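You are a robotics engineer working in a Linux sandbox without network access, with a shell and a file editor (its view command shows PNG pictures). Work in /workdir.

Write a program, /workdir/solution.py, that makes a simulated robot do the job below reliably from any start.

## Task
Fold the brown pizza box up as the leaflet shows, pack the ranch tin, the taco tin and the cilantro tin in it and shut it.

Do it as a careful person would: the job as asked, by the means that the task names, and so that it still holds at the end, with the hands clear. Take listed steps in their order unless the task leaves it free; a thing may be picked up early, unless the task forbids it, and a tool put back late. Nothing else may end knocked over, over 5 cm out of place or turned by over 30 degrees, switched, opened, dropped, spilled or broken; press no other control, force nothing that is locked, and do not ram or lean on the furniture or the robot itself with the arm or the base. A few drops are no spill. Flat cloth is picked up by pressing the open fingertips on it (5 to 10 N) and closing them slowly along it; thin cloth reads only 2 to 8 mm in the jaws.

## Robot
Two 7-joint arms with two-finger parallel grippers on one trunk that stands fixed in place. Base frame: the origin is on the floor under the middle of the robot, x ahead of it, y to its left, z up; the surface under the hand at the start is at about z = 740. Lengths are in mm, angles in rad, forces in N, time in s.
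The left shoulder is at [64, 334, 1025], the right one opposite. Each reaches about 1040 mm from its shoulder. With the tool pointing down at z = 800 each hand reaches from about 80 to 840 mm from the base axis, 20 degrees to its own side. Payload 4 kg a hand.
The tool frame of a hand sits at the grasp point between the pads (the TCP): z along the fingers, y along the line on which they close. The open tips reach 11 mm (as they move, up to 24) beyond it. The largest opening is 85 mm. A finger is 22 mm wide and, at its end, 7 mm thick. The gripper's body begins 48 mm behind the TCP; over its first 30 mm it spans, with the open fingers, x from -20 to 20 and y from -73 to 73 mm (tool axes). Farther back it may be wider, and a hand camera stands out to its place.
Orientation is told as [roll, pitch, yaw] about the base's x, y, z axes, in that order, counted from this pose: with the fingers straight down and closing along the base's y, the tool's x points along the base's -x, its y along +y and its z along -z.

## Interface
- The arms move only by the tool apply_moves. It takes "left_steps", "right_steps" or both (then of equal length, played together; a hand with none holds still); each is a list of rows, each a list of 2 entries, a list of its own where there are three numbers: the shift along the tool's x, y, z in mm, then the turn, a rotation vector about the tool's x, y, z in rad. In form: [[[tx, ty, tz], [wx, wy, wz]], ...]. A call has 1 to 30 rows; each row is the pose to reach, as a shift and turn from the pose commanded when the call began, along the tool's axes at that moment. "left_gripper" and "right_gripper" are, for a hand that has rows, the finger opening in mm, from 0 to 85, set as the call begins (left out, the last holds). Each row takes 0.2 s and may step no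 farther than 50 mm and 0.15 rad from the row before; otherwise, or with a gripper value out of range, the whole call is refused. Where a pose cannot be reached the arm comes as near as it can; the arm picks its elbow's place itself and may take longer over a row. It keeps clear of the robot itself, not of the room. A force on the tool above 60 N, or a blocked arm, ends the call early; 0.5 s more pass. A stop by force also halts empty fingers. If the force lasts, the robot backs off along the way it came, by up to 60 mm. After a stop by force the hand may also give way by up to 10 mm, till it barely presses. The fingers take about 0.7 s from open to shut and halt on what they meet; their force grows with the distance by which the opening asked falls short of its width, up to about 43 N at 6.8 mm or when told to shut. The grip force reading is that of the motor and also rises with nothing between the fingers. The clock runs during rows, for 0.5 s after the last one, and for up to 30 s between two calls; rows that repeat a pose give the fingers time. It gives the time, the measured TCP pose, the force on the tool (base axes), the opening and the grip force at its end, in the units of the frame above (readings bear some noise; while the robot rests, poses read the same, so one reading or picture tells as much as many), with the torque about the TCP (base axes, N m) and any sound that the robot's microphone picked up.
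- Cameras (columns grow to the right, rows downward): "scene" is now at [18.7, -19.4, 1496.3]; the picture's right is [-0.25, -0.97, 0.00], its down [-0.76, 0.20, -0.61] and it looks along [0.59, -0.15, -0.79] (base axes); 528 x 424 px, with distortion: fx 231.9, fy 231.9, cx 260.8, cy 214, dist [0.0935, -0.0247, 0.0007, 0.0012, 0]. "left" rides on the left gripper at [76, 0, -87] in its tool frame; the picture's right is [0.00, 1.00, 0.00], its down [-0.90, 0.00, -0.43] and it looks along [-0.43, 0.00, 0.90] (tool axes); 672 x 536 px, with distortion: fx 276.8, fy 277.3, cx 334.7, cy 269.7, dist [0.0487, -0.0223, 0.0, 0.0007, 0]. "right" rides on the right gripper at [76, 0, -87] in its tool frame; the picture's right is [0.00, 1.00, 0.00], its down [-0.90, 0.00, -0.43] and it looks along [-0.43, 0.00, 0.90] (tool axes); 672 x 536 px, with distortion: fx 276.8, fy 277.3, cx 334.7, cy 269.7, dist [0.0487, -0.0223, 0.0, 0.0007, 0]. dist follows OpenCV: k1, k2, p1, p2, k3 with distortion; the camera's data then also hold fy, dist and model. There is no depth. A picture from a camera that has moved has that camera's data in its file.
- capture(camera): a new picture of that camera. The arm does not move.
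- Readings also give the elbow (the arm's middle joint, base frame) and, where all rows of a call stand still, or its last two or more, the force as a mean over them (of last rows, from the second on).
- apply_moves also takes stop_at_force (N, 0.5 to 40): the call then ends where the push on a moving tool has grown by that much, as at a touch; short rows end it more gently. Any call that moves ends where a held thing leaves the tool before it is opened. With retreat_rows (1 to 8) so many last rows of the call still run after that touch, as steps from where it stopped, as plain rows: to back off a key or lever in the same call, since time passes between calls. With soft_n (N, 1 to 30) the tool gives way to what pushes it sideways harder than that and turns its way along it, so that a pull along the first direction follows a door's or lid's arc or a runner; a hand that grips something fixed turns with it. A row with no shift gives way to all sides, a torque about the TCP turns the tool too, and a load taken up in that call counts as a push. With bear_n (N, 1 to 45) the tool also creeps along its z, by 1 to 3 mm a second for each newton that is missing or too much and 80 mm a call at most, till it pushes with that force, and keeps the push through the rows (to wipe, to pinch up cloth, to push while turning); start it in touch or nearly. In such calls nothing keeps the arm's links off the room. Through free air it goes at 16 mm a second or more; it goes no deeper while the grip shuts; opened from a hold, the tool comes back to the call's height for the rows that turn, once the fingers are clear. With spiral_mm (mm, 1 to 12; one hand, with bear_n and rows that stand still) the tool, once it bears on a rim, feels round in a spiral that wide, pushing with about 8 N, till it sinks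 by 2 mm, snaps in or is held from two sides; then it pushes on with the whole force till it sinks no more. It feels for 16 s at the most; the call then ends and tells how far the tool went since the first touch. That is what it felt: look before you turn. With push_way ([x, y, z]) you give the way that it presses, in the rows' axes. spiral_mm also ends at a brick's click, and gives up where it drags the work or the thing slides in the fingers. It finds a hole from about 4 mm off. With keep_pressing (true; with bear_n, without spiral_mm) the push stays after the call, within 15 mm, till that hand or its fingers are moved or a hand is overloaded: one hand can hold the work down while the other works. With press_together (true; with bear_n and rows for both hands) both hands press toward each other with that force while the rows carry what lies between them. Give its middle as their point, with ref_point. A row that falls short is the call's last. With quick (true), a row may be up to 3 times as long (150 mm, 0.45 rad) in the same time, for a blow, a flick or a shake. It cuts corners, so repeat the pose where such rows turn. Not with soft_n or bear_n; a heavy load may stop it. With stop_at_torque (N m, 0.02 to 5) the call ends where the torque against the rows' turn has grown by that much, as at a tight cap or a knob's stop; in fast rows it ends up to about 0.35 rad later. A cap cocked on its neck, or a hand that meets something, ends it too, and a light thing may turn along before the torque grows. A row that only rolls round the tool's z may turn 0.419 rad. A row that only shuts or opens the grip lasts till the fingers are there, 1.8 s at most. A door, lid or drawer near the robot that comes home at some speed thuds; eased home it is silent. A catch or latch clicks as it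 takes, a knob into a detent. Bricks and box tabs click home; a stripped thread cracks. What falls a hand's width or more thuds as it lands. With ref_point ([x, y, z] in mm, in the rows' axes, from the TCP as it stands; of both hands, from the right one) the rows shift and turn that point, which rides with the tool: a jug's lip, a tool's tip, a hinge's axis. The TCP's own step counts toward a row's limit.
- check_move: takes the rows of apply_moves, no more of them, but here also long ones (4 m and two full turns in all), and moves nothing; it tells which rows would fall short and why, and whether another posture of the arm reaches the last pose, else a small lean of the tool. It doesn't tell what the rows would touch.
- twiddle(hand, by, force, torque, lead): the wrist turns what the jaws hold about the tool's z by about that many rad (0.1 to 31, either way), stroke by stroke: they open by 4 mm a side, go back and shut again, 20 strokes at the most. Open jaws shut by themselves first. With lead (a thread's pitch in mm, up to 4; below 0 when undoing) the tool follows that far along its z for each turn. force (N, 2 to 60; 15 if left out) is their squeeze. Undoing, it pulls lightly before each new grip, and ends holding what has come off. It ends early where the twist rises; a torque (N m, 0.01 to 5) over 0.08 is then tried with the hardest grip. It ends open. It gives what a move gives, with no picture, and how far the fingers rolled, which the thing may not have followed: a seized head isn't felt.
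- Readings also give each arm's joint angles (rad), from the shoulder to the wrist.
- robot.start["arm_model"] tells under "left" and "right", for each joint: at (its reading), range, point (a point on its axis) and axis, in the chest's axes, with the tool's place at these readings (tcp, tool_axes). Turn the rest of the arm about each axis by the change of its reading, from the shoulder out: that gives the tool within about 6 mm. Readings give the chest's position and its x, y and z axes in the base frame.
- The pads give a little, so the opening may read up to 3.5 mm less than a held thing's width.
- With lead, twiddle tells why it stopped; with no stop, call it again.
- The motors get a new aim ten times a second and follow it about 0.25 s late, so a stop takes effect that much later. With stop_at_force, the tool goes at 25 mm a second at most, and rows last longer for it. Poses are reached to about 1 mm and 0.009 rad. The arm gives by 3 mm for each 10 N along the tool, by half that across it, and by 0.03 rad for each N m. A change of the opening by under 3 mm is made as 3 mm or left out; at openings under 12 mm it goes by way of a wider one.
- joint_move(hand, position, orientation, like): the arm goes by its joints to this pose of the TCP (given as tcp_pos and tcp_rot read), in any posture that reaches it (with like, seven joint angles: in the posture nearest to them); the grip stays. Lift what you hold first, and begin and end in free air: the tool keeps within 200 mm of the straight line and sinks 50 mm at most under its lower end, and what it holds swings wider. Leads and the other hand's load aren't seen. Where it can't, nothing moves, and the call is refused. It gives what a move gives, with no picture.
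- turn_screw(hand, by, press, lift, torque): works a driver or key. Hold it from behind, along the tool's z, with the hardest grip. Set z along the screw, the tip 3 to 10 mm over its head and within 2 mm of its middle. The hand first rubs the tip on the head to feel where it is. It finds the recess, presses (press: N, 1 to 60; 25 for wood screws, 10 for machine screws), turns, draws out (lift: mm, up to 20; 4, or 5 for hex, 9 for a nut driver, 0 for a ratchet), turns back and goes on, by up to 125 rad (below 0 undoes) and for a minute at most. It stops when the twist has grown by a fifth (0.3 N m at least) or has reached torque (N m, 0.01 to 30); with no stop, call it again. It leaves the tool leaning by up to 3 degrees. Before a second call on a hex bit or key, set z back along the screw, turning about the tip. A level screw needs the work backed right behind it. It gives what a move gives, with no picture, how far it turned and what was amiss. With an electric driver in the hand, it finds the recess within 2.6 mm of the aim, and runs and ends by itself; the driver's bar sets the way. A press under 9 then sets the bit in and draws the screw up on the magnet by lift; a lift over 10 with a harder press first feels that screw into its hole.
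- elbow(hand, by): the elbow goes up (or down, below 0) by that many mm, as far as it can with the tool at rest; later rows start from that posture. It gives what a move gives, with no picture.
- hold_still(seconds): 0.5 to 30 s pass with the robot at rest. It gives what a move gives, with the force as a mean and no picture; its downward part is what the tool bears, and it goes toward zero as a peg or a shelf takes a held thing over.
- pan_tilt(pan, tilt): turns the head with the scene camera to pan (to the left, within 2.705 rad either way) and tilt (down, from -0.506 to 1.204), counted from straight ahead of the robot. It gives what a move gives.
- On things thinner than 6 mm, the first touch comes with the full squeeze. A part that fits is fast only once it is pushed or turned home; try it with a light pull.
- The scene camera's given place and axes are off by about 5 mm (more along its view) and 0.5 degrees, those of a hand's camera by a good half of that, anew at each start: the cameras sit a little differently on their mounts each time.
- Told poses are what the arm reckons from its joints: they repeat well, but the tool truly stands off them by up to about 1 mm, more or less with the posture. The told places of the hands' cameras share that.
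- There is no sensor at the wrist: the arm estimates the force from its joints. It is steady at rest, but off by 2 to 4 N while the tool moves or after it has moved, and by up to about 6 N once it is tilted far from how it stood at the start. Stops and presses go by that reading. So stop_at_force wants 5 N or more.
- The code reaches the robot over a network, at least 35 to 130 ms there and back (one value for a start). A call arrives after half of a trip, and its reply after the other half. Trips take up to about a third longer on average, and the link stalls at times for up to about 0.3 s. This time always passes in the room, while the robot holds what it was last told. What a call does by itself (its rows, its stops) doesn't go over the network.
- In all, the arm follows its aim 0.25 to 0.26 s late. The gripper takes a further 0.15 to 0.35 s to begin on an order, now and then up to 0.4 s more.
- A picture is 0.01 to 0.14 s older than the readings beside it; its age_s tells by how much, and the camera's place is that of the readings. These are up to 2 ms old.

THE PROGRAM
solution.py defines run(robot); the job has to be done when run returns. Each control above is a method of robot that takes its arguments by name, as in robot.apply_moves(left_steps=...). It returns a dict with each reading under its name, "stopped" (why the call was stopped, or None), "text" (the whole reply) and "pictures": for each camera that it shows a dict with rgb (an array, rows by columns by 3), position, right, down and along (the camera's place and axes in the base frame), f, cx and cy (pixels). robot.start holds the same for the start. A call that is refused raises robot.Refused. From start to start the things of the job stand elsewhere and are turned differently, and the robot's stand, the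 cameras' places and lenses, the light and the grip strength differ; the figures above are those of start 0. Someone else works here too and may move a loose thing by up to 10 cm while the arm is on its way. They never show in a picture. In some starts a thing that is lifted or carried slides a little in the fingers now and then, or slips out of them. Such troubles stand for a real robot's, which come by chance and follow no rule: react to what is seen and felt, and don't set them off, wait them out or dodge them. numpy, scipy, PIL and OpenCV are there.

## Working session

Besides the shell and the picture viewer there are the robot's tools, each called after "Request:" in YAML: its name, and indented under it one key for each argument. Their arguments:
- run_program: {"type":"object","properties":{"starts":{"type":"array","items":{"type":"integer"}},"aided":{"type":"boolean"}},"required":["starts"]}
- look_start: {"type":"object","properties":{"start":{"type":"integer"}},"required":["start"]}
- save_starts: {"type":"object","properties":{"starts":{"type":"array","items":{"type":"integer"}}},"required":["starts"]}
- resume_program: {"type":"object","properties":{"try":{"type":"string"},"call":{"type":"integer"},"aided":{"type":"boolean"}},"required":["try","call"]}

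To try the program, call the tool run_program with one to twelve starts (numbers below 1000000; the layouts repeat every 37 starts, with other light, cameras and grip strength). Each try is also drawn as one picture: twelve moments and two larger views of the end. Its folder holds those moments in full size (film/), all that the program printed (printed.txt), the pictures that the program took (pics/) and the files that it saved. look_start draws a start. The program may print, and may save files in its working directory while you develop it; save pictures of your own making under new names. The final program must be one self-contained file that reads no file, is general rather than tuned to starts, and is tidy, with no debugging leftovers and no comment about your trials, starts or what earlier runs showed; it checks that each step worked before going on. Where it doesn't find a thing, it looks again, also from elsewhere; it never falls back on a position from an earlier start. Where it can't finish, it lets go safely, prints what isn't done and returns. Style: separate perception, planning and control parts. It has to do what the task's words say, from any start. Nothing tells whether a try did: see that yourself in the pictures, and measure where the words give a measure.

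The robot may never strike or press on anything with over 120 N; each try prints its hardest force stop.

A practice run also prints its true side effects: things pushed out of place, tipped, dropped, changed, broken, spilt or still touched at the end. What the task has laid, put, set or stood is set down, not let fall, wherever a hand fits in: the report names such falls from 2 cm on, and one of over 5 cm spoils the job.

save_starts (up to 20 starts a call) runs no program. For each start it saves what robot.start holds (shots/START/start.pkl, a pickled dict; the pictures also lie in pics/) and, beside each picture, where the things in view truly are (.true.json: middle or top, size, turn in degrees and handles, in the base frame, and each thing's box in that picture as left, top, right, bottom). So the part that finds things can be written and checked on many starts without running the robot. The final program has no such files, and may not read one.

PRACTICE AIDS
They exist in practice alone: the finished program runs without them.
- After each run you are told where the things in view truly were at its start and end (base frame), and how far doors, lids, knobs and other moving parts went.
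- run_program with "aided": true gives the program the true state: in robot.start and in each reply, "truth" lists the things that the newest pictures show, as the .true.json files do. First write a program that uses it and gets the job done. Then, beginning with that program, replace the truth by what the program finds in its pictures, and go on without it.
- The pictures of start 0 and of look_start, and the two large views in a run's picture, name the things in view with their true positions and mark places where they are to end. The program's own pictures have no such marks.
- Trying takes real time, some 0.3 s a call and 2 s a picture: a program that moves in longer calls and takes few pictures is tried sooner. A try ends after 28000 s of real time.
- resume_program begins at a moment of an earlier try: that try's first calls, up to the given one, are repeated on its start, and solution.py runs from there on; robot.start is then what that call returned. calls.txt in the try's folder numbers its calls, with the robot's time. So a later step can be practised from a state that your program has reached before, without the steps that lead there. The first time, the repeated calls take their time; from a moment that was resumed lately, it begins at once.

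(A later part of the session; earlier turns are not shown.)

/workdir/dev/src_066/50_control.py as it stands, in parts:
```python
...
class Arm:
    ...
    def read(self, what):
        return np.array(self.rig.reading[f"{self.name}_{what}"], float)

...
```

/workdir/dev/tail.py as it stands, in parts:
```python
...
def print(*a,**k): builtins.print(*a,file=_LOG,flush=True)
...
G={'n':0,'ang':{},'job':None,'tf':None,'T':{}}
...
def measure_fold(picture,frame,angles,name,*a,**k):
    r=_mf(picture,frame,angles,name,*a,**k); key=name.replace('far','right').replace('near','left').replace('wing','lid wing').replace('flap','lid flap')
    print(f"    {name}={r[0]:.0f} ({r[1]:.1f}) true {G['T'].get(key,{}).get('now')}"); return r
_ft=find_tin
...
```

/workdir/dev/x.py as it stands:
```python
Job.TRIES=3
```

Request:
run_program:
  starts: [0,2,32,36]
  aided: true

```text
start 0: the program ran to its end; ended at 111 s after 64 calls; force stops 0; side effects: kit box is still touched; picture: runs/067_start0/film.png
truly, at the start (base frame, mm): brown pizza box middle [545.0, -119.0, 741.0], turned 28.0 degrees; ranch tin middle [579.0, -451.0, 758.0], turned -95.0 degrees; brown pizza box inside top [545.0, -117.0, 743.0], turned 28.0 degrees; taco tin middle [669.0, -435.0, 758.0], turned -88.0 degrees; cilantro tin middle [759.0, -450.0, 758.0], turned -81.0 degrees; brown pizza box left lid wing middle [347.0, 24.0, 741.0], turned to 0.0 degrees (shut 90.0, open 0.0); brown pizza box left back ear middle [391.0, -77.0, 741.0], turned to 0.0 degrees (shut 90.0, open 0.0); brown pizza box lid middle [442.0, 72.0, 741.0], turned to -0.0 degrees (shut 90.0, open 0.0); brown pizza box back wall middle [492.0, -21.0, 741.0], turned to -0.0 degrees (shut 90.0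, open 0.0); brown pizza box lid flap middle [393.0, 161.0, 741.0], turned to 0.0 degrees (shut 90.0, open 0.0); brown pizza box left front ear middle [497.0, -273.0, 741.0], turned to -0.0 degrees (shut 90.0, open 0.0); brown pizza box left side middle [443.0, -174.0, 741.0], turned to 0.0 degrees (shut 90.0, open 0.0); brown pizza box right lid wing middle [533.0, 125.0, 741.0], turned to 0.0 degrees (shut 90.0, open 0.0); brown pizza box right back ear middle [594.0, 34.0, 741.0], turned to 0.0 degrees (shut 90.0, open 0.0); seasoning board middle [669.0, -443.0, 744.0], turned -90.0 degrees; brown pizza box inner wall middle [625.0, -265.0, 741.0], turned to -0.0 degrees (shut 90.0, open 0.0)
truly, at the end (base frame, mm): brown pizza box middle [500.0, -29.0, 741.0], turned 0.0 degrees; ranch tin middle [579.0, -451.0, 758.0], turned -95.0 degrees; brown pizza box inside top [500.0, -27.0, 743.0], turned 0.0 degrees; taco tin middle [669.0, -435.0, 758.0], turned -88.0 degrees; cilantro tin middle [759.0, -450.0, 758.0], turned -81.0 degrees; brown pizza box back wall middle [499.0, 83.0, 741.0], turned to 0.1 degrees (shut 90.0, open 0.0); brown pizza box right side middle [591.0, -28.0, 766.0], turned to 91.3 degrees (shut 90.0, open 0.0); brown pizza box left side middle [383.0, -29.0, 742.0], turned to 0.1 degrees (shut 90.0, open 0.0); brown pizza box right back ear middle [606.0, 78.0, 766.0], turned to -35.4 degrees (shut 90.0, open 0.0); brown pizza box left back ear middle [383.0, 82.0, 742.0], turned to 0.1 degrees (shut 90.0, open 0.0); brown pizza box front wall middle [500.0, -140.0, 742.0], turned to -0.0 degrees (shut 90.0, open 0.0); brown pizza box right front ear middle [608.0, -135.0, 766.0], turned to -35.4 degrees (shut 90.0, open 0.0); brown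 pizza box wall top middle [500.0, -168.0, 742.0], turned to 0.4 degrees (shut 90.0, open 0.0); brown pizza box left front ear middle [384.0, -141.0, 742.0], turned to 0.2 degrees (shut 90.0, open 0.0); brown pizza box lid middle [499.0, 189.0, 742.0], turned to -0.1 degrees (shut 90.0, open 0.0); brown pizza box inner wall middle [500.0, -195.0, 742.0], turned to 0.0 degrees (shut 90.0, open 0.0)
truly, parts that move: brown pizza box left lid wing turns from 90 (shut) to 0 (open) degrees: 0 at the start, 0 to 0.3 on the way, 0.3 at the end; brown pizza box left back ear turns from 90 (shut) to 0 (open) degrees: 0 at the start, 0 to 0.1 on the way, 0.1 at the end; brown pizza box lid turns from 90 (shut) to 0 (open) degrees: -0 at the start, -0.1 to 0.1 on the way, -0.1 at the end; brown pizza box back wall turns from 90 (shut) to 0 (open) degrees: -0 at the start, -0.1 to 0.2 on the way, 0.1 at the end; brown pizza box lid flap turns from 90 (shut) to 0 (open) degrees: 0 at the start, 0 to 0.3 on the way, 0.3 at the end; brown pizza box left front ear turns from 90 (shut) to 0 (open) degrees: -0 at the start, -0 to 0.3 on the way, 0.2 at the end; brown pizza box left side turns from 90 (shut) to 0 (open) degrees: 0 at the start, 0 to 0.1 on the way, 0.1 at the end; brown pizza box right lid wing turns from 90 (shut) to 0 (open) degrees: 0 at the start, 0 to 0.4 on the way, 0.4 at the end

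start 2: the program ran to its end; ended at 106 s after 62 calls; force stops 0; side effects: kit box is still touched; picture: runs/067_start2/film.png
truly, at the start (base frame, mm): brown pizza box middle [632.0, 14.0, 741.0], turned 2.0 degrees; ranch tin middle [707.0, -299.0, 758.0], turned 78.0 degrees; brown pizza box inside top [632.0, 16.0, 743.0], turned 2.0 degrees; taco tin middle [616.0, -304.0, 758.0], turned 85.0 degrees; cilantro tin middle [528.0, -278.0, 758.0], turned 92.0 degrees; brown pizza box left back ear middle [511.0, 120.0, 741.0], turned to 0.0 degrees (shut 90.0, open 0.0); brown pizza box back wall middle [627.0, 125.0, 741.0], turned to -0.0 degrees (shut 90.0, open 0.0); brown pizza box left lid wing middle [517.0, 230.0, 741.0], turned to 0.0 degrees (shut 90.0, open 0.0); brown pizza box left side middle [516.0, 9.0, 741.0], turned to 0.0 degrees (shut 90.0, open 0.0); brown pizza box lid middle [623.0, 231.0, 741.0], turned to 0.0 degrees (shut 90.0, open 0.0); seasoning board middle [617.0, -296.0, 744.0], turned 83.0 degrees; brown pizza box right back ear middle [743.0, 130.0, 741.0], turned to 0.0 degrees (shut 90.0, open 0.0); brown pizza box lid flap middle [618.0, 332.0, 741.0], turned to 0.0 degrees (shut 90.0, open 0.0); brown pizza box left front ear middle [521.0, -103.0, 741.0], turned to -0.0 degrees (shut 90.0, open 0.0); brown pizza box right lid wing middle [728.0, 239.0, 741.0], turned to 0.0 degrees (shut 90.0, open 0.0); brown pizza box right side middle [748.0, 19.0, 741.0], turned to 0.0 degrees (shut 90.0, open 0.0)
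truly, at the end (base frame, mm): brown pizza box middle [493.0, 39.0, 741.0], turned -1.0 degrees; ranch tin middle [707.0, -299.0, 758.0], turned 78.0 degrees; brown pizza box inside top [493.0, 41.0, 743.0], turned -1.0 degrees; taco tin middle [616.0, -304.0, 758.0], turned 85.0 degrees; cilantro tin middle [528.0, -278.0, 758.0], turned 92.0 degrees; brown pizza box back wall middle [495.0, 151.0, 742.0], turned to 0.3 degrees (shut 90.0, open 0.0); brown pizza box right side middle [584.0, 38.0, 766.0], turned to 90.8 degrees (shut 90.0, open 0.0); brown pizza box left side middle [376.0, 41.0, 741.0], turned to 0.1 degrees (shut 90.0, open 0.0); brown pizza box right front ear middle [598.0, -70.0, 766.0], turned to -34.6 degrees (shut 90.0, open 0.0); brown pizza box front wall middle [491.0, -72.0, 742.0], turned to 0.0 degrees (shut 90.0, open 0.0); brown pizza box right back ear middle [601.0, 143.0, 766.0], turned to -34.6 degrees (shut 90.0, open 0.0); brown pizza box wall top middle [490.0, -100.0, 742.0], turned to 0.5 degrees (shut 90.0, open 0.0); brown pizza box left back ear middle [379.0, 152.0, 741.0], turned to 0.1 degrees (shut 90.0, open 0.0); brown pizza box inner wall middle [490.0, -127.0, 742.0], turned to 0.0 degrees (shut 90.0, open 0.0); brown pizza box left front ear middle [375.0, -71.0, 742.0], turned to 0.2 degrees (shut 90.0, open 0.0); brown pizza box lid middle [496.0, 257.0, 742.0], turned to -0.3 degrees (shut 90.0, open 0.0)
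truly, parts that move: brown pizza box left back ear turns from 90 (shut) to 0 (open) degrees: 0 at the start, 0 to 0.1 on the way, 0.1 at the end; brown pizza box back wall turns from 90 (shut) to 0 (open) degrees: -0 at the start, -0.2 to 0.3 on the way, 0.3 at the end; brown pizza box left lid wing turns from 90 (shut) to 0 (open) degrees: 0 at the start, 0 to 0.3 on the way, 0.3 at the end; brown pizza box left side turns from 90 (shut) to 0 (open) degrees: 0 at the start, 0 to 0.1 on the way, 0.1 at the end; brown pizza box lid turns from 90 (shut) to 0 (open) degrees: 0 at the start, -0.3 to 0.1 on the way, -0.3 at the end; brown pizza box right back ear turns from 90 (shut) to 0 (open) degrees: 0 at the start, -68.4 to 0.2 on the way, -34.6 at the end; brown pizza box lid flap turns from 90 (shut) to 0 (open) degrees: 0 at the start, 0 to 0.2 on the way, 0.2 at the end; brown pizza box left front ear turns from 90 (shut) to 0 (open) degrees: -0 at the start, -0 to 0.2 on the way, 0.2 at the end

start 32: the program ran to its end; ended at 100 s after 56 calls; force stops 0; side effects: kit box is still touched; picture: runs/067_start32/film.png
truly, at the start (base frame, mm): brown pizza box middle [640.0, -77.0, 741.0], turned -3.0 degrees; ranch tin middle [750.0, -498.0, 758.0], turned -74.0 degrees; brown pizza box inside top [640.0, -76.0, 743.0], turned -3.0 degrees; taco tin middle [828.0, -451.0, 758.0], turned -67.0 degrees; cilantro tin middle [918.0, -433.0, 758.0], turned -60.0 degrees; brown pizza box left back ear middle [530.0, 39.0, 741.0], turned to 0.0 degrees (shut 90.0, open 0.0); brown pizza box left side middle [524.0, -71.0, 741.0], turned to -0.0 degrees (shut 90.0, open 0.0); brown pizza box inner wall middle [631.0, -244.0,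 741.0], turned to -0.0 degrees (shut 90.0, open 0.0); brown pizza box left front ear middle [518.0, -183.0, 741.0], turned to -0.0 degrees (shut 90.0, open 0.0); brown pizza box wall top middle [633.0, -216.0, 741.0], turned to -0.0 degrees (shut 90.0, open 0.0); brown pizza box left lid wing middle [546.0, 149.0, 741.0], turned to 0.0 degrees (shut 90.0, open 0.0); brown pizza box front wall middle [634.0, -188.0, 741.0], turned to -0.0 degrees (shut 90.0, open 0.0); brown pizza box back wall middle [646.0, 34.0, 741.0], turned to -0.0 degrees (shut 90.0, open 0.0); brown pizza box lid middle [652.0, 140.0, 741.0], turned to 0.0 degrees (shut 90.0, open 0.0); brown pizza box right front ear middle [750.0, -196.0, 741.0], turned to -0.0 degrees (shut 90.0, open 0.0); seasoning board middle [831.0, -458.0, 744.0], turned -69.0 degrees
truly, at the end (base frame, mm): brown pizza box middle [583.0, -22.0, 741.0], turned -1.0 degrees; ranch tin middle [750.0, -498.0, 758.0], turned -74.0 degrees; brown pizza box inside top [583.0, -20.0, 743.0], turned -1.0 degrees; taco tin middle [828.0, -451.0, 758.0], turned -67.0 degrees; cilantro tin middle [918.0, -433.0, 758.0], turned -60.0 degrees; brown pizza box back wall middle [586.0, 89.0, 741.0], turned to 0.2 degrees (shut 90.0, open 0.0); brown pizza box right side middle [674.0, -24.0, 766.0], turned to 91.3 degrees (shut 90.0, open 0.0); brown pizza box left side middle [467.0, -20.0, 741.0], turned to 0.1 degrees (shut 90.0, open 0.0); brown pizza box right back ear middle [693.0, 81.0, 766.0], turned to -36.3 degrees (shut 90.0, open 0.0); brown pizza box left back ear middle [470.0, 91.0, 742.0], turned to 0.2 degrees (shut 90.0, open 0.0); brown pizza box front wall middle [581.0, -133.0, 741.0], turned to -0.0 degrees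 (shut 90.0, open 0.0); brown pizza box right front ear middle [689.0, -131.0, 766.0], turned to -36.3 degrees (shut 90.0, open 0.0); brown pizza box wall top middle [581.0, -161.0, 742.0], turned to 0.4 degrees (shut 90.0, open 0.0); brown pizza box left front ear middle [465.0, -132.0, 742.0], turned to 0.1 degrees (shut 90.0, open 0.0); brown pizza box lid middle [588.0, 195.0, 742.0], turned to -0.2 degrees (shut 90.0, open 0.0); brown pizza box inner wall middle [580.0, -189.0, 742.0], turned to -0.0 degrees (shut 90.0, open 0.0)
truly, parts that move: brown pizza box left back ear turns from 90 (shut) to 0 (open) degrees: 0 at the start, 0 to 0.2 on the way, 0.2 at the end; brown pizza box left side turns from 90 (shut) to 0 (open) degrees: -0 at the start, -0 to 0.1 on the way, 0.1 at the end; brown pizza box inner wall turns from 90 (shut) to 0 (open) degrees: -0 at the start, -0 to -0 on the way, -0 at the end; brown pizza box left front ear turns from 90 (shut) to 0 (open) degrees: -0 at the start, -0 to 0.2 on the way, 0.1 at the end; brown pizza box wall top turns from 90 (shut) to 0 (open) degrees: -0 at the start, -0 to 0.4 on the way, 0.4 at the end; brown pizza box left lid wing turns from 90 (shut) to 0 (open) degrees: 0 at the start, 0 to 0.4 on the way, 0.4 at the end; brown pizza box front wall turns from 90 (shut) to 0 (open) degrees: -0 at the start, -0 to -0 on the way, -0 at the end; brown pizza box back wall turns from 90 (shut) to 0 (open) degrees: -0 at the start, -0.2 to 0.2 on the way, 0.2 at the end

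start 36: the program ran to its end; ended at 90 s after 52 calls; force stops 0; side effects: kit box is still touched; picture: runs/067_start36/film.png
truly, at the start (base frame, mm): brown pizza box middle [653.0, 15.0, 741.0], turned 1.0 degrees; ranch tin middle [604.0, -378.0, 758.0], turned -106.0 degrees; brown pizza box inside top [653.0, 17.0, 743.0], turned 1.0 degrees; taco tin middle [695.0, -379.0, 758.0], turned -99.0 degrees; cilantro tin middle [781.0, -411.0, 758.0], turned -92.0 degrees; brown pizza box left back ear middle [536.0, 124.0, 741.0], turned to 0.0 degrees (shut 90.0, open 0.0); brown pizza box left side middle [537.0, 13.0, 741.0], turned to 0.0 degrees (shut 90.0, open 0.0); brown pizza box left lid wing middle [544.0, 234.0, 741.0], turned to 0.0 degrees (shut 90.0, open 0.0); brown pizza box back wall middle [652.0, 126.0, 741.0], turned to -0.0 degrees (shut 90.0, open 0.0); brown pizza box left front ear middle [539.0, -99.0, 741.0], turned to -0.0 degrees (shut 90.0, open 0.0); brown pizza box inner wall middle [655.0, -152.0, 741.0], turned to -0.0 degrees (shut 90.0, open 0.0); brown pizza box lid middle [650.0, 232.0, 741.0], turned to 0.0 degrees (shut 90.0, open 0.0); seasoning board middle [694.0, -387.0, 744.0], turned -101.0 degrees; brown pizza box wall top middle [655.0, -124.0, 741.0], turned to -0.0 degrees (shut 90.0, open 0.0); brown pizza box front wall middle [655.0, -96.0, 741.0], turned to -0.0 degrees (shut 90.0, open 0.0)
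truly, at the end (base frame, mm): brown pizza box middle [579.0, -34.0, 741.0], turned 0.0 degrees; ranch tin middle [604.0, -378.0, 758.0], turned -106.0 degrees; brown pizza box inside top [579.0, -32.0, 743.0], turned 0.0 degrees; taco tin middle [695.0, -379.0, 758.0], turned -99.0 degrees; cilantro tin middle [781.0, -411.0, 758.0], turned -92.0 degrees; brown pizza box back wall middle [580.0, 77.0, 741.0], turned to 0.2 degrees (shut 90.0, open 0.0); brown pizza box right side middle [670.0, -35.0, 766.0], turned to 91.3 degrees (shut 90.0, open 0.0); brown pizza box left side middle [463.0, -33.0, 741.0], turned to 0.1 degrees (shut 90.0, open 0.0); brown pizza box right front ear middle [686.0, -142.0, 766.0], turned to -35.9 degrees (shut 90.0, open 0.0); brown pizza box front wall middle [578.0, -145.0, 741.0], turned to -0.0 degrees (shut 90.0, open 0.0); brown pizza box right back ear middle [687.0, 71.0, 766.0], turned to -35.9 degrees (shut 90.0, open 0.0); brown pizza box wall top middle [578.0, -173.0, 742.0], turned to 0.7 degrees (shut 90.0, open 0.0); brown pizza box left back ear middle [464.0, 77.0, 741.0], turned to -0.0 degrees (shut 90.0, open 0.0); brown pizza box inner wall middle [577.0, -201.0, 742.0], turned to 0.0 degrees (shut 90.0, open 0.0); brown pizza box left front ear middle [462.0, -146.0, 742.0], turned to 0.1 degrees (shut 90.0, open 0.0); brown pizza box lid middle [580.0, 183.0, 742.0], turned to -0.2 degrees (shut 90.0, open 0.0)
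truly, parts that move: brown pizza box left back ear turns from 90 (shut) to 0 (open) degrees: 0 at the start, 0 to 0 on the way, -0 at the end; brown pizza box left side turns from 90 (shut) to 0 (open) degrees: 0 at the start, 0 to 0.1 on the way, 0.1 at the end; brown pizza box left lid wing turns from 90 (shut) to 0 (open) degrees: 0 at the start, 0 to 0.2 on the way, 0.2 at the end; brown pizza box back wall turns from 90 (shut) to 0 (open) degrees: -0 at the start, -0.1 to 0.2 on the way, 0.2 at the end; brown pizza box left front ear turns from 90 (shut) to 0 (open) degrees: -0 at the start, -0 to 0.2 on the way, 0.1 at the end; brown pizza box inner wall turns from 90 (shut) to 0 (open) degrees: -0 at the start, -0 to -0 on the way, 0 at the end; brown pizza box lid turns from 90 (shut) to 0 (open) degrees: 0 at the start, -0.2 to 0.1 on the way, -0.2 at the end; brown pizza box wall top turns from 90 (shut) to 0 (open) degrees: -0 at the start, -0 to 0.7 on the way, 0.7 at the end
```

```bash
cd /workdir; tail -5 runs/067_start0/log.txt | cut -c1-150; python3 - <<'E'
p='dev/tail.py'; s=open(p).read()
s=s.replace('''print(f"    {name}={r[0]:.0f} ({r[1]:.1f}) true {G['T'].get(key,{}).get('now')}"); return r''','''T=G['T'].get(key,{}).get('now'); print(f"    {name}={r:.0f} true {T}"+(' MISMEASURED' if T is not None and abs(T-r)>8 else '')); return r''')
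s=s.replace("key=name.replace('far','right').replace('near','left')","key=name.replace('far','right').replace('near ','left ')")
open(p,'w').write(s)
s=open('S2').read().replace('\\|thud','\\|thud\\|MISMEAS'); open('S2','w').write(s)
E
X=dev/x.py ./build dev 0 99
```

```text
    print(f"    {name}={r[0]:.0f} ({r[1]:.1f}) true {G['T'].get(key,{}).get('now')}"); return r
                        ~^^^
TypeError: 'float' object is not subscriptable

END Ns=0 Fs=91 Nfe=0 Ffe=-35 Nbe=0 Fbe=-35 fw=-0 top=0 in=0 bw=0 lid=-0 Nw=0 Fw=0 flap=0
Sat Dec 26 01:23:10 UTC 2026
```

Request:
run_program:
  starts: [0,2,32,36]
  aided: true

```text
start 0: the program ran to its end; ended at 386 s after 203 calls; force stops 0; side effects: none; picture: runs/068_start0/film.png
truly, at the start (base frame, mm): brown pizza box middle [545.0, -119.0, 741.0], turned 28.0 degrees; ranch tin middle [579.0, -451.0, 758.0], turned -95.0 degrees; brown pizza box inside top [545.0, -117.0, 743.0], turned 28.0 degrees; taco tin middle [669.0, -435.0, 758.0], turned -88.0 degrees; cilantro tin middle [759.0, -450.0, 758.0], turned -81.0 degrees; brown pizza box left lid wing middle [347.0, 24.0, 741.0], turned to 0.0 degrees (shut 90.0, open 0.0); brown pizza box left back ear middle [391.0, -77.0, 741.0], turned to 0.0 degrees (shut 90.0, open 0.0); brown pizza box lid middle [442.0, 72.0, 741.0], turned to -0.0 degrees (shut 90.0, open 0.0); brown pizza box back wall middle [492.0, -21.0, 741.0], turned to -0.0 degrees (shut 90.0, open 0.0); brown pizza box lid flap middle [393.0, 161.0, 741.0], turned to 0.0 degrees (shut 90.0, open 0.0); brown pizza box left front ear middle [497.0, -273.0, 741.0], turned to -0.0 degrees (shut 90.0, open 0.0); brown pizza box left side middle [443.0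, -174.0, 741.0], turned to 0.0 degrees (shut 90.0, open 0.0); brown pizza box right lid wing middle [533.0, 125.0, 741.0], turned to 0.0 degrees (shut 90.0, open 0.0); brown pizza box right back ear middle [594.0, 34.0, 741.0], turned to 0.0 degrees (shut 90.0, open 0.0); seasoning board middle [669.0, -443.0, 744.0], turned -90.0 degrees; brown pizza box inner wall middle [625.0, -265.0, 741.0], turned to -0.0 degrees (shut 90.0, open 0.0)
truly, at the end (base frame, mm): brown pizza box middle [494.0, -35.0, 741.0], turned 0.0 degrees; ranch tin middle [579.0, -451.0, 758.0], turned -95.0 degrees; brown pizza box inside top [494.0, -33.0, 743.0], turned 0.0 degrees; taco tin middle [669.0, -435.0, 758.0], turned -88.0 degrees; cilantro tin middle [759.0, -450.0, 758.0], turned -81.0 degrees; brown pizza box inner wall middle [493.0, -136.0, 800.0], turned to 34.4 degrees (shut 90.0, open 0.0); brown pizza box wall top middle [493.0, -154.0, 781.0], turned to 55.8 degrees (shut 90.0, open 0.0); brown pizza box front wall middle [493.0, -138.0, 759.0], turned to 46.8 degrees (shut 90.0, open 0.0); brown pizza box right front ear middle [555.0, -116.0, 766.0], turned to 94.9 degrees (shut 90.0, open 0.0); brown pizza box left front ear middle [431.0, -119.0, 766.0], turned to 88.0 degrees (shut 90.0, open 0.0); brown pizza box right side middle [585.0, -35.0, 766.0], turned to 90.9 degrees (shut 90.0, open 0.0); brown pizza box right back ear middle [558.0, 45.0, 766.0], turned to 96.3 degrees (shut 90.0, open 0.0); brown pizza box left back ear middle [430.0, 46.0, 766.0], turned to 96.2 degrees (shut 90.0, open 0.0); brown pizza box left side middle [402.0, -34.0, 766.0], turned to 89.2 degrees (shut 90.0, open 0.0); brown pizza box back wall middle [495.0, 77.0, 742.0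], turned to 0.1 degrees (shut 90.0, open 0.0); brown pizza box lid middle [496.0, 183.0, 742.0], turned to -0.1 degrees (shut 90.0, open 0.0)
truly, parts that move: brown pizza box left lid wing turns from 90 (shut) to 0 (open) degrees: 0 at the start, 0 to 0.3 on the way, 0.3 at the end; brown pizza box left back ear turns from 90 (shut) to 0 (open) degrees: 0 at the start, -56.4 to 172 on the way, 96.2 at the end; brown pizza box lid turns from 90 (shut) to 0 (open) degrees: -0 at the start, -0.3 to 0.1 on the way, -0.1 at the end; brown pizza box back wall turns from 90 (shut) to 0 (open) degrees: -0 at the start, -0.1 to 0.3 on the way, 0.1 at the end; brown pizza box lid flap turns from 90 (shut) to 0 (open) degrees: 0 at the start, 0 to 0.4 on the way, 0.3 at the end; brown pizza box left front ear turns from 90 (shut) to 0 (open) degrees: -0 at the start, -56.4 to 171.9 on the way, 88 at the end; brown pizza box left side turns from 90 (shut) to 0 (open) degrees: 0 at the start, 0 to 154.3 on the way, 89.2 at the end; brown pizza box right lid wing turns from 90 (shut) to 0 (open) degrees: 0 at the start, 0 to 0.4 on the way, 0.4 at the end

start 2: the program ran to its end; ended at 563 s after 292 calls; force stops 0; side effects: none; picture: runs/068_start2/film.png
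truly, at the start (base frame, mm): brown pizza box middle [632.0, 14.0, 741.0], turned 2.0 degrees; ranch tin middle [707.0, -299.0, 758.0], turned 78.0 degrees; brown pizza box inside top [632.0, 16.0, 743.0], turned 2.0 degrees; taco tin middle [616.0, -304.0, 758.0], turned 85.0 degrees; cilantro tin middle [528.0, -278.0, 758.0], turned 92.0 degrees; brown pizza box left back ear middle [511.0, 120.0, 741.0], turned to 0.0 degrees (shut 90.0, open 0.0); brown pizza box back wall middle [627.0, 125.0, 741.0], turned to -0.0 degrees (shut 90.0, open 0.0); brown pizza box left lid wing middle [517.0, 230.0, 741.0], turned to 0.0 degrees (shut 90.0, open 0.0); brown pizza box left side middle [516.0, 9.0, 741.0], turned to 0.0 degrees (shut 90.0, open 0.0); brown pizza box lid middle [623.0, 231.0, 741.0], turned to 0.0 degrees (shut 90.0, open 0.0); seasoning board middle [617.0, -296.0, 744.0], turned 83.0 degrees; brown pizza box right back ear middle [743.0, 130.0, 741.0], turned to 0.0 degrees (shut 90.0, open 0.0); brown pizza box lid flap middle [618.0, 332.0, 741.0], turned to 0.0 degrees (shut 90.0, open 0.0); brown pizza box left front ear middle [521.0, -103.0, 741.0], turned to -0.0 degrees (shut 90.0, open 0.0); brown pizza box right lid wing middle [728.0, 239.0, 741.0], turned to 0.0 degrees (shut 90.0, open 0.0); brown pizza box right side middle [748.0, 19.0, 741.0], turned to 0.0 degrees (shut 90.0, open 0.0)
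truly, at the end (base frame, mm): brown pizza box middle [495.0, -61.0, 741.0], turned 1.0 degrees; brown pizza box wall top middle [496.0, -145.0, 791.0], turned to 89.3 degrees (shut 90.0, open 0.0); brown pizza box front wall middle [496.0, -148.0, 766.0], turned to 89.4 degrees (shut 90.0, open 0.0); brown pizza box inner wall middle [496.0, -141.0, 766.0], turned to 89.8 degrees (shut 90.0, open 0.0); brown pizza box lid flap middle [496.0, -137.0, 764.0], turned to 85.6 degrees (shut 90.0, open 0.0); brown pizza box lid middle [495.0, -55.0, 787.0], turned to 94.2 degrees (shut 90.0, open 0.0); brown pizza box right lid wing middle [580.0, -56.0, 768.0], turned to 96.4 degrees (shut 90.0, open 0.0); brown pizza box left lid wing middle [410.0, -58.0, 768.0], turned to 96.6 degrees (shut 90.0, open 0.0); brown pizza box right side middle [586.0, -60.0, 766.0], turned to 91.4 degrees (shut 90.0, open 0.0); brown pizza box left side middle [403.0, -62.0, 766.0], turned to 90.3 degrees (shut 90.0, open 0.0); brown pizza box back wall middle [494.0, 26.0, 766.0], turned to 88.1 degrees (shut 90.0, open 0.0); brown pizza box right back ear middle [557.0, 20.0, 765.0], turned to 95.3 degrees (shut 90.0, open 0.0); brown pizza box left back ear middle [430.0, 19.0, 766.0], turned to 94.4 degrees (shut 90.0, open 0.0); seasoning board middle [617.0, -296.0, 744.0], turned 83.0 degrees
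truly, parts that move: brown pizza box left back ear turns from 90 (shut) to 0 (open) degrees: 0 at the start, -61.2 to 171.4 on the way, 94.4 at the end; brown pizza box back wall turns from 90 (shut) to 0 (open) degrees: -0 at the start, -0.3 to 90.7 on the way, 88.1 at the end; brown pizza box left lid wing turns from 90 (shut) to 0 (open) degrees: 0 at the start, -0.3 to 166.5 on the way, 96.6 at the end; brown pizza box left side turns from 90 (shut) to 0 (open) degrees: 0 at the start, 0 to 155.6 on the way, 90.3 at the end; brown pizza box lid turns from 90 (shut) to 0 (open) degrees: 0 at the start, -1.2 to 94.2 on the way, 94.2 at the end; brown pizza box right back ear turns from 90 (shut) to 0 (open) degrees: 0 at the start, -68.8 to 172 on the way, 95.3 at the end; brown pizza box lid flap turns from 90 (shut) to 0 (open) degrees: 0 at the start, 0 to 113 on the way, 85.6 at the end; brown pizza box left front ear turns from 90 (shut) to 0 (open) degrees: -0 at the start, -61.2 to 170.3 on the way, 89.6 at the end

start 32: the program ran to its end; ended at 570 s after 296 calls; force stops 0; side effects: none; picture: runs/068_start32/film.png
truly, at the start (base frame, mm): brown pizza box middle [640.0, -77.0, 741.0], turned -3.0 degrees; ranch tin middle [750.0, -498.0, 758.0], turned -74.0 degrees; brown pizza box inside top [640.0, -76.0, 743.0], turned -3.0 degrees; taco tin middle [828.0, -451.0, 758.0], turned -67.0 degrees; cilantro tin middle [918.0, -433.0, 758.0], turned -60.0 degrees; brown pizza box left back ear middle [530.0, 39.0, 741.0], turned to 0.0 degrees (shut 90.0, open 0.0); brown pizza box left side middle [524.0, -71.0, 741.0], turned to -0.0 degrees (shut 90.0, open 0.0); brown pizza box inner wall middle [631.0, -244.0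, 741.0], turned to -0.0 degrees (shut 90.0, open 0.0); brown pizza box left front ear middle [518.0, -183.0, 741.0], turned to -0.0 degrees (shut 90.0, open 0.0); brown pizza box wall top middle [633.0, -216.0, 741.0], turned to -0.0 degrees (shut 90.0, open 0.0); brown pizza box left lid wing middle [546.0, 149.0, 741.0], turned to 0.0 degrees (shut 90.0, open 0.0); brown pizza box front wall middle [634.0, -188.0, 741.0], turned to -0.0 degrees (shut 90.0, open 0.0); brown pizza box back wall middle [646.0, 34.0, 741.0], turned to -0.0 degrees (shut 90.0, open 0.0); brown pizza box lid middle [652.0, 140.0, 741.0], turned to 0.0 degrees (shut 90.0, open 0.0); brown pizza box right front ear middle [750.0, -196.0, 741.0], turned to -0.0 degrees (shut 90.0, open 0.0); seasoning board middle [831.0, -458.0, 744.0], turned -69.0 degrees
truly, at the end (base frame, mm): brown pizza box middle [586.0, -75.0, 741.0], turned -1.0 degrees; brown pizza box wall top middle [585.0, -158.0, 791.0], turned to 89.4 degrees (shut 90.0, open 0.0); brown pizza box front wall middle [585.0, -162.0, 766.0], turned to 89.4 degrees (shut 90.0, open 0.0); brown pizza box inner wall middle [585.0, -155.0, 766.0], turned to 89.8 degrees (shut 90.0, open 0.0); brown pizza box lid flap middle [585.0, -151.0, 764.0], turned to 86.2 degrees (shut 90.0, open 0.0); brown pizza box lid middle [586.0, -69.0, 787.0], turned to 93.7 degrees (shut 90.0, open 0.0); brown pizza box right lid wing middle [671.0, -72.0, 768.0], turned to 97.3 degrees (shut 90.0, open 0.0); brown pizza box right side middle [677.0, -76.0, 766.0], turned to 91.4 degrees (shut 90.0, open 0.0); brown pizza box back wall middle [587.0, 12.0, 766.0], turned to 88.6 degrees (shut 90.0, open 0.0); brown pizza box left lid wing middle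 [501.0, -70.0, 768.0], turned to 96.5 degrees (shut 90.0, open 0.0); brown pizza box left side middle [494.0, -74.0, 766.0], turned to 89.8 degrees (shut 90.0, open 0.0); brown pizza box right back ear middle [651.0, 4.0, 765.0], turned to 96.1 degrees (shut 90.0, open 0.0); brown pizza box left back ear middle [523.0, 7.0, 766.0], turned to 95.4 degrees (shut 90.0, open 0.0); seasoning board middle [831.0, -458.0, 744.0], turned -69.0 degrees
truly, parts that move: brown pizza box left back ear turns from 90 (shut) to 0 (open) degrees: 0 at the start, -59.4 to 171.9 on the way, 95.4 at the end; brown pizza box left side turns from 90 (shut) to 0 (open) degrees: -0 at the start, -0.7 to 154.9 on the way, 89.8 at the end; brown pizza box inner wall turns from 90 (shut) to 0 (open) degrees: -0 at the start, -0.7 to 108.9 on the way, 89.8 at the end; brown pizza box left front ear turns from 90 (shut) to 0 (open) degrees: -0 at the start, -59.5 to 170 on the way, 89.6 at the end; brown pizza box wall top turns from 90 (shut) to 0 (open) degrees: -0 at the start, -0 to 97.2 on the way, 89.4 at the end; brown pizza box left lid wing turns from 90 (shut) to 0 (open) degrees: 0 at the start, -0.1 to 166.1 on the way, 96.5 at the end; brown pizza box front wall turns from 90 (shut) to 0 (open) degrees: -0 at the start, -0 to 90.7 on the way, 89.4 at the end; brown pizza box back wall turns from 90 (shut) to 0 (open) degrees: -0 at the start, -0.3 to 90.7 on the way, 88.6 at the end

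start 36: the program ran to its end; ended at 549 s after 288 calls; force stops 0; side effects: none; picture: runs/068_start36/film.png
truly, at the start (base frame, mm): brown pizza box middle [653.0, 15.0, 741.0], turned 1.0 degrees; ranch tin middle [604.0, -378.0, 758.0], turned -106.0 degrees; brown pizza box inside top [653.0, 17.0, 743.0], turned 1.0 degrees; taco tin middle [695.0, -379.0, 758.0], turned -99.0 degrees; cilantro tin middle [781.0, -411.0, 758.0], turned -92.0 degrees; brown pizza box left back ear middle [536.0, 124.0, 741.0], turned to 0.0 degrees (shut 90.0, open 0.0); brown pizza box left side middle [537.0, 13.0, 741.0], turned to 0.0 degrees (shut 90.0, open 0.0); brown pizza box left lid wing middle [544.0, 234.0, 741.0], turned to 0.0 degrees (shut 90.0, open 0.0); brown pizza box back wall middle [652.0, 126.0, 741.0], turned to -0.0 degrees (shut 90.0, open 0.0); brown pizza box left front ear middle [539.0, -99.0, 741.0], turned to -0.0 degrees (shut 90.0, open 0.0); brown pizza box inner wall middle [655.0, -152.0, 741.0], turned to -0.0 degrees (shut 90.0, open 0.0); brown pizza box lid middle [650.0, 232.0, 741.0], turned to 0.0 degrees (shut 90.0, open 0.0); seasoning board middle [694.0, -387.0, 744.0], turned -101.0 degrees; brown pizza box wall top middle [655.0, -124.0, 741.0], turned to -0.0 degrees (shut 90.0, open 0.0); brown pizza box front wall middle [655.0, -96.0, 741.0], turned to -0.0 degrees (shut 90.0, open 0.0)
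truly, at the end (base frame, mm): brown pizza box middle [574.0, -78.0, 741.0], turned 0.0 degrees; brown pizza box wall top middle [574.0, -162.0, 791.0], turned to 89.6 degrees (shut 90.0, open 0.0); brown pizza box front wall middle [574.0, -165.0, 766.0], turned to 89.4 degrees (shut 90.0, open 0.0); brown pizza box inner wall middle [574.0, -158.0, 766.0], turned to 89.5 degrees (shut 90.0, open 0.0); brown pizza box lid flap middle [574.0, -153.0, 766.0], turned to 86.3 degrees (shut 90.0, open 0.0); brown pizza box lid middle [574.0, -71.0, 788.0], turned to 93.5 degrees (shut 90.0, open 0.0); brown pizza box right lid wing middle [659.0, -75.0, 769.0], turned to 96.0 degrees (shut 90.0, open 0.0); brown pizza box left lid wing middle [490.0, -73.0, 769.0], turned to 97.0 degrees (shut 90.0, open 0.0); brown pizza box right side middle [665.0, -79.0, 766.0], turned to 91.2 degrees (shut 90.0, open 0.0); brown pizza box back wall middle [575.0, 9.0, 766.0], turned to 88.0 degrees (shut 90.0, open 0.0); brown pizza box left side middle [483.0, -77.0, 766.0], turned to 89.5 degrees (shut 90.0, open 0.0); brown pizza box left back ear middle [511.0, 5.0, 766.0], turned to 92.0 degrees (shut 90.0, open 0.0); brown pizza box right back ear middle [638.0, 2.0, 765.0], turned to 95.0 degrees (shut 90.0, open 0.0); seasoning board middle [694.0, -387.0, 744.0], turned -101.0 degrees
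truly, parts that move: brown pizza box left back ear turns from 90 (shut) to 0 (open) degrees: 0 at the start, -57.8 to 171.6 on the way, 92 at the end; brown pizza box left side turns from 90 (shut) to 0 (open) degrees: 0 at the start, 0 to 154.3 on the way, 89.5 at the end; brown pizza box left lid wing turns from 90 (shut) to 0 (open) degrees: 0 at the start, -1 to 167.1 on the way, 97 at the end; brown pizza box back wall turns from 90 (shut) to 0 (open) degrees: -0 at the start, -0.2 to 90.7 on the way, 88 at the end; brown pizza box left front ear turns from 90 (shut) to 0 (open) degrees: -0 at the start, -57.9 to 170.1 on the way, 89.6 at the end; brown pizza box inner wall turns from 90 (shut) to 0 (open) degrees: -0 at the start, -0.9 to 109.4 on the way, 89.5 at the end; brown pizza box lid turns from 90 (shut) to 0 (open) degrees: 0 at the start, -1.3 to 93.5 on the way, 93.5 at the end; brown pizza box wall top turns from 90 (shut) to 0 (open) degrees: -0 at the start, -0 to 98.4 on the way, 89.6 at the end
```

```bash
cd /workdir; ./S2 068; ./S 068 0 5 110 | cut -c1-140
```

```text
## 068_start0 203 calls
    plan blank(545.6,-118.7,28.3) edge 362.3074017933453 clear +224 -> (500.0,-30.0,0.0) (500.0,-75.0,0.0)
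Trouble with rolling the front wall: the inner wall does not go home.
139 268.9 rise<let_go R[2.4 -71.9 31.9] F[2 -4 2] g36 fw=44 top=65 in=37 box(497.1,-36.5,-0.5) STOP stopped in row 3 (right hand): the held thing left the tool; the commanded pose is now the
Trouble with rolling the front wall: the inner wall does not go home.
171 327.5 rise<let_go R[4.8 -78.9 95.2] F[0 1 -1] g35 fw=46 top=56 in=34 STOP stopped in row 4 (right hand): the held thing left the tool; the commanded pose is now the measured one
Trouble with rolling the front wall: the inner wall does not go home.
201 383.8 rise<let_go R[6.8 -78.3 96. ] F[0 0 0] g35 fw=47 top=56 in=34 STOP stopped in row 4 (right hand): the held thing left the tool; the commanded pose is now the measured one
Not done: rolling the front wall, locking the front wall, raising the back wall, folding the wings and the flap, raising the lid, packing the ranch tin, packing the taco tin, packing the cil
END Ns=89 Fs=91 Nfe=88 Ffe=95 Nbe=96 Fbe=96 fw=47 top=56 in=34 bw=0 lid=-0 Nw=0 Fw=0 flap=0
## 068_start2 292 calls
    plan blank(631.7,15.2,2.6) edge 406.6999008352666 clear +200 -> (500.0,38.4,0.0) (500.0,-61.6,0.0)
    back wall=33 true -0.3 MISMEASURED
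    back wall=33 true 2.0 MISMEASURED
END Ns=90 Fs=91 Nfe=90 Ffe=90 Nbe=96 Fbe=95 fw=89 top=89 in=90 bw=88 lid=94 Nw=97 Fw=96 flap=86
ELB-80
## 068_start32 296 calls
    plan blank(641.4,-77.0,-3.3) edge 508.7019552117122 clear +100 -> (588.7,-30.0,0.0) (588.7,-75.0,0.0)
    back wall=34 true 0.1 MISMEASURED
    back wall=35 true 1.2 MISMEASURED
END Ns=90 Fs=91 Nfe=90 Ffe=90 Nbe=96 Fbe=96 fw=89 top=89 in=90 bw=89 lid=94 Nw=96 Fw=97 flap=86
## 068_start36 288 calls
    plan blank(653.2,15.1,0.7) edge 500.8940783302353 clear +256 -> (580.9,-30.0,0.0) (580.9,-75.0,0.0)
    back wall=35 true -0.0 MISMEASURED
    back wall=35 true 1.0 MISMEASURED
END Ns=90 Fs=91 Nfe=90 Ffe=90 Nbe=95 Fbe=96 fw=89 top=90 in=90 bw=88 lid=94 Nw=97 Fw=96 flap=86
ELB-49
== 5 folding the front ears call 97
98 175.9 travel<fold_front_ears R[0.3 -99.8 124.2] F[0 0 1] g0
    fit (500.3,-29.8,0.3) err(-1.0,0.1,-0.1) q0.71 s34
100 178.5 __init__<fold_front_ears L[-0.4 24.5 5.2] F[1 -5 23] g0
101 179.3 brace<__init__ L[-0.4 24.4 5. ] F[1 -3 23] g0
102 180.5 travel<fold_front_ears R[-110.5 -109.4 103.8] F[0 -1 0] g0
103 186.9 fold_ear<fold_front_ears R[-79.8 -45.4 22.7] F[2 -1 0] g0 Ns=75 Nfe=172
104 189.1 fold_ear<fold_front_ears R[-66. -118.7 86.3] F[2 0 -2] g0 Nfe=95
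105 193.9 fold_front_ears R[-110.7 -109.7 104. ] F[1 1 0] g0 Ns=89
106 195.7 travel<fold_front_ears R[110.5 -109.6 103.7] F[-2 0 0] g0
107 202.1 fold_ear<fold_front_ears R[79.8 -45. 22.7] F[0 -1 0] g0 Fs=76 Ffe=172
108 204.3 fold_ear<fold_front_ears R[66.2 -117.8 86.1] F[0 0 -1] g0 Ffe=95
109 209.3 fold_front_ears R[109.8 -109. 104. ] F[0 -1 0] g0 Fs=92 box(499.7,-30.3,0.0)
110 210.9 release<fold_front_ears L[-1.8 24.4 89.3] F[0 -2 0] g0
111 212.8 travel<fold_front_ears L[0.6 139.3 132.4] F[0 -1 0] g0
112 214.0 travel<fold_front_ears R[0.2 -49.2 93.5] F[1 -1 0] g0
    fit (498.1,-30.1,-0.8) err(-1.6,0.2,-0.8) q0.82 s11
    fit (511.7,-12.2,11.6) err(12.0,18.1,11.6) q0.51 s8
    fit (498.1,-30.2,-0.8) err(-1.6,0.1,-0.8) q0.82 s11
    fit (621.3,-35.5,-4.1) err(121.6,-5.2,-4.1) q0.40 s8
114 215.9 look<fold_front_ears R[0.7 -49.3 143.5] F[1 0 -2] g0
    fit (498.9,-30.6,-0.5) err(-0.8,-0.3,-0.5) q0.74 s38
    far side=91 true 91.9
    near side=89 true 89.2
    far front ear=90 true 94.9
    near front ear=90 true 94.8
== 6 rolling the front wall call 115
116 220.2 travel<roll_front R[0.7 -200.1 130.7] F[-1 2 1] g0
117 223.0 __init__<roll_front L[0. 13.7 5.2] F[4 -8 39] g0
118 223.9 brace<__init__ L[0.1 13.7 5. ] F[1 -2 37] g0
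119 224.7 brace<roll_front L[0.1 13.6 5. ] F[3 3 34] g0
120 226.9 raise_edge<roll_front R[-1.3 -195.5 -0.2] F[-1 -7 2] g0
121 228.9 push_along<raise_edge R[-1.2 -194.8 -0.2] F[0 -12 1] g0
122 233.1 push_along<raise_edge R[-1.2 -172.2 48.4] F[-2 -7 3] g0 fw=6 top=35 in=15
123 234.9 raise_edge<roll_front R[0.2 -207.7 9.4] F[0 0 1] g0 fw=-0 top=12 in=-1
124 239.5 roll_front R[-0.4 -111.9 81. ] F[0 0 1] g0 fw=41 top=62 in=10
125 240.3 brace<roll_front L[-0.1 13.9 5. ] F[1 1 36] g0
126 244.9 roll_front R[1.4 -71.5 37.6] F[-2 -6 15] g46 Nfe=93 fw=91 top=95 in=22
127 247.0 roll_front R[2.5 -68.6 27.1] F[-1 0 3] g37 Nfe=91 Ffe=92 top=97 in=36 STOP stopped in row 4 (right hand): the held thing left the 
128 248.3 roll_front L[0.3 14.1 4.9] F[3 1 33] g0 R[2.7 -69.9 24.8] F[2 2 8] g37 Nfe=90 in=40
129 249.7 roll_front R[2.8 -71.3 15.8] F[-3 4 18] g35 Ffe=91 in=57
130 251.7 roll_front R[2.6 -71.2 14.9] F[2 10 14] g35 in=60
131 253.7 roll_front R[2.6 -71.5 14.9] F[2 9 14] g35
132 255.7 roll_front R[2.6 -71.9 14.7] F[1 9 14] g35
133 257.7 roll_front R[2.4 -72.5 15. ] F[3 9 8] g35 fw=89 in=62
134 259.7 roll_front R[2.3 -73.2 15.3] F[3 9 3] g35
135 261.8 roll_front R[2.3 -75.8 15.8] F[0 16 12] g35
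136 263.8 roll_front R[1.6 -69.4 14.1] F[2 0 6] g35
137 265.8 roll_front R[1.6 -69.5 14.1] F[0 11 11] g35
138 267.8 roll_front R[1.5 -69.6 14.1] F[0 11 11] g35
Trouble with rolling the front wall: the inner wall does not go home.
139 268.9 rise<let_go R[2.4 -71.9 31.9] F[2 -4 2] g36 fw=44 top=65 in=37 box(497.1,-36.5,-0.5) STOP stopped in row 3 (right hand): the held 
140 270.6 rise<let_go L[-0.9 11.5 5. ] F[3 -6 31] g0 R[2.2 -71.7 129. ] F[1 -1 0] g36 top=57 in=35
141 271.9 rise<let_go L[4.4 6.2 129.8] F[0 -1 0] g0
== 6 rolling the front wall call 141
142 275.8 travel<roll_front R[-9.1 -27.7 131.4] F[-18 -4 -1] g36
143 276.6 travel<roll_front R[-4.8 -27.9 132.7] F[-27 -2 -1] g36
    fit (494.8,-38.6,-1.0) err(-1.1,-2.9,-0.5) q0.67 s32
145 280.5 travel<roll_front R[5.2 -201.1 133.4] F[0 1 0] g36
146 281.4 travel<roll_front R[-0.4 -200.7 131.4] F[3 0 0] g36
147 283.9 __init__<roll_front L[0.2 13.5 5.1] F[4 -8 36] g0
148 284.7 brace<__init__ L[0.2 13.5 5. ] F[1 -3 34] g0
149 285.5 brace<roll_front L[0.3 13.4 5. ] F[4 3 32] g0
150 287.7 raise_edge<roll_front R[-0.8 -193. 0.1] F[0 -1 0] g36
151 289.7 push_along<raise_edge R[-1.2 -165.1 1.4] F[-1 -2 1] g36
152 290.7 raise_edge<roll_front R[-1.3 -166.5 46.7] F[1 -1 -1] g36
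153 292.1 raise_edge<roll_front R[-0.4 -203. 15. ] F[1 -1 1] g36
154 296.7 roll_front R[-0. -112. 80.7] F[-1 0 1] g36
155 297.5 brace<roll_front L[-0.1 13.2 5.2] F[2 -1 33] g0
156 301.7 roll_front R[1.5 -72.1 32.4] F[0 -6 8] g48 Fs=90 Nfe=135 Ffe=109 fw=63 top=77 in=39
157 303.1 roll_front R[2.1 -69.6 25.2] F[1 1 9] g37 Nfe=115 Ffe=90 fw=60 top=72 in=46
158 304.5 roll_front R[2.7 -69.8 20.1] F[-4 3 26] g35 Nfe=110 Ffe=88 fw=58
159 306.5 roll_front R[2.4 -70.4 20.3] F[-1 8 21] g36 Nfe=101
160 308.5 roll_front R[2.5 -78.3 15.8] F[0 -1 17] g40 Nfe=88 fw=48 top=77 in=43
161 310.5 roll_front R[2.5 -79.8 15. ] F[0 -3 17] g40 fw=47
162 312.5 roll_front R[2.5 -79.8 15. ] F[2 -2 12] g40
163 314.6 roll_front R[2.4 -79.1 16.2] F[3 -1 9] g37
164 316.6 roll_front R[2.5 -86. 12.3] F[1 0 9] g36 Ns=91 fw=36 top=81
165 318.2 roll_front R[2.3 -76.8 18. ] F[0 -2 2] g35 Ns=89 Nfe=95 Ffe=94 fw=47 in=37 STOP stopped in row 4 (right hand): the held thing left
166 319.8 roll_front L[-0.5 14.5 5.5] F[-2 0 5] g0 R[2.2 -76.8 18. ] F[-1 -2 2] g35 in=39 STOP stopped in row 4 (right hand): the held thing
167 320.6 roll_front L[-0.5 14.7 5.1] F[1 1 32] g0 R[2.1 -76. 17.7] F[0 -10 12] g35 Nfe=96 top=83
168 321.7 roll_front R[2.4 -77.7 17.6] F[0 1 2] g35 Nfe=91 fw=45 top=80 box(495.1,-35.1,-0.3) STOP stopped in row 1 (right hand): the held t
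169 323.8 roll_front L[-0.3 15. 5. ] F[1 4 34] g0 R[2.4 -78.9 16.3] F[-2 -4 18] g35 Nfe=89 fw=43 top=82
170 325.8 roll_front R[2.4 -79.2 16. ] F[-2 -5 17] g35
Trouble with rolling the front wall: the inner wall does not go home.
171 327.5 rise<let_go R[4.8 -78.9 95.2] F[0 1 -1] g35 fw=46 top=56 in=34 STOP stopped in row 4 (right hand): the held thing left the tool; t
172 328.5 rise<let_go L[-1. 15.6 4.7] F[-2 4 34] g0 R[1.4 -78. 130.2] F[1 2 -1] g35
173 330.1 rise<let_go L[4.5 10.3 130.2] F[-1 0 0] g0
== 6 rolling the front wall call 173
174 333.9 travel<roll_front R[0.6 -31.1 133.7] F[0 -6 1] g35
    fit (493.8,-38.5,-1.2) err(-1.1,-3.6,-0.9) q0.65 s35
176 337.8 travel<roll_front R[0.9 -200.9 131.2] F[0 1 -1] g35
177 340.2 __init__<roll_front L[-0. 14.8 5. ] F[5 -7 36] g0
178 341.1 brace<__init__ L[-0. 14.8 4.9] F[2 -2 35] g0
179 341.9 brace<roll_front L[-0.1 14.8 4.8] F[2 3 32] g0
180 344.3 raise_edge<roll_front R[0.1 -192.9 -0. ] F[-1 0 0] g35
181 346.3 push_along<raise_edge R[-0. -168.2 0.6] F[2 -1 1] g35
182 347.4 raise_edge<roll_front R[1.1 -169.4 46.7] F[1 0 1] g35
183 348.9 raise_edge<roll_front R[-0.4 -203.3 15.4] F[1 -1 1] g35
184 353.5 roll_front R[-0.2 -112.4 80.8] F[0 2 0] g35
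185 354.3 brace<roll_front L[-0.2 14.7 5.1] F[2 -1 33] g0
186 357.9 roll_front R[1.2 -80. 40.5] F[-6 -15 23] g48 Nfe=106 Ffe=107 fw=43 top=84 in=38
187 359.3 roll_front R[2.7 -69.8 25.8] F[3 2 12] g37 Nfe=116 Ffe=105 fw=59 top=71 in=47
188 360.7 roll_front R[2.8 -70.6 19.5] F[-4 4 26] g36 Nfe=103 Ffe=92 fw=56 top=74 in=44
189 362.7 roll_front R[2.7 -80.9 14.2] F[-1 -4 16] g39 Ns=91 Nfe=87 Ffe=88 fw=45 top=79 in=42
190 364.7 roll_front R[2.7 -81.2 14.1] F[-1 -4 15] g40
191 366.7 roll_front R[2.6 -81.4 14. ] F[-1 -5 15] g40
192 368.7 roll_front R[2.6 -81.2 14. ] F[0 -3 10] g39
193 370.7 roll_front R[2.6 -80.5 14.8] F[1 -2 6] g37
194 372.8 roll_front R[2.5 -85.6 12.3] F[2 3 7] g36 fw=36 top=81 in=43
```

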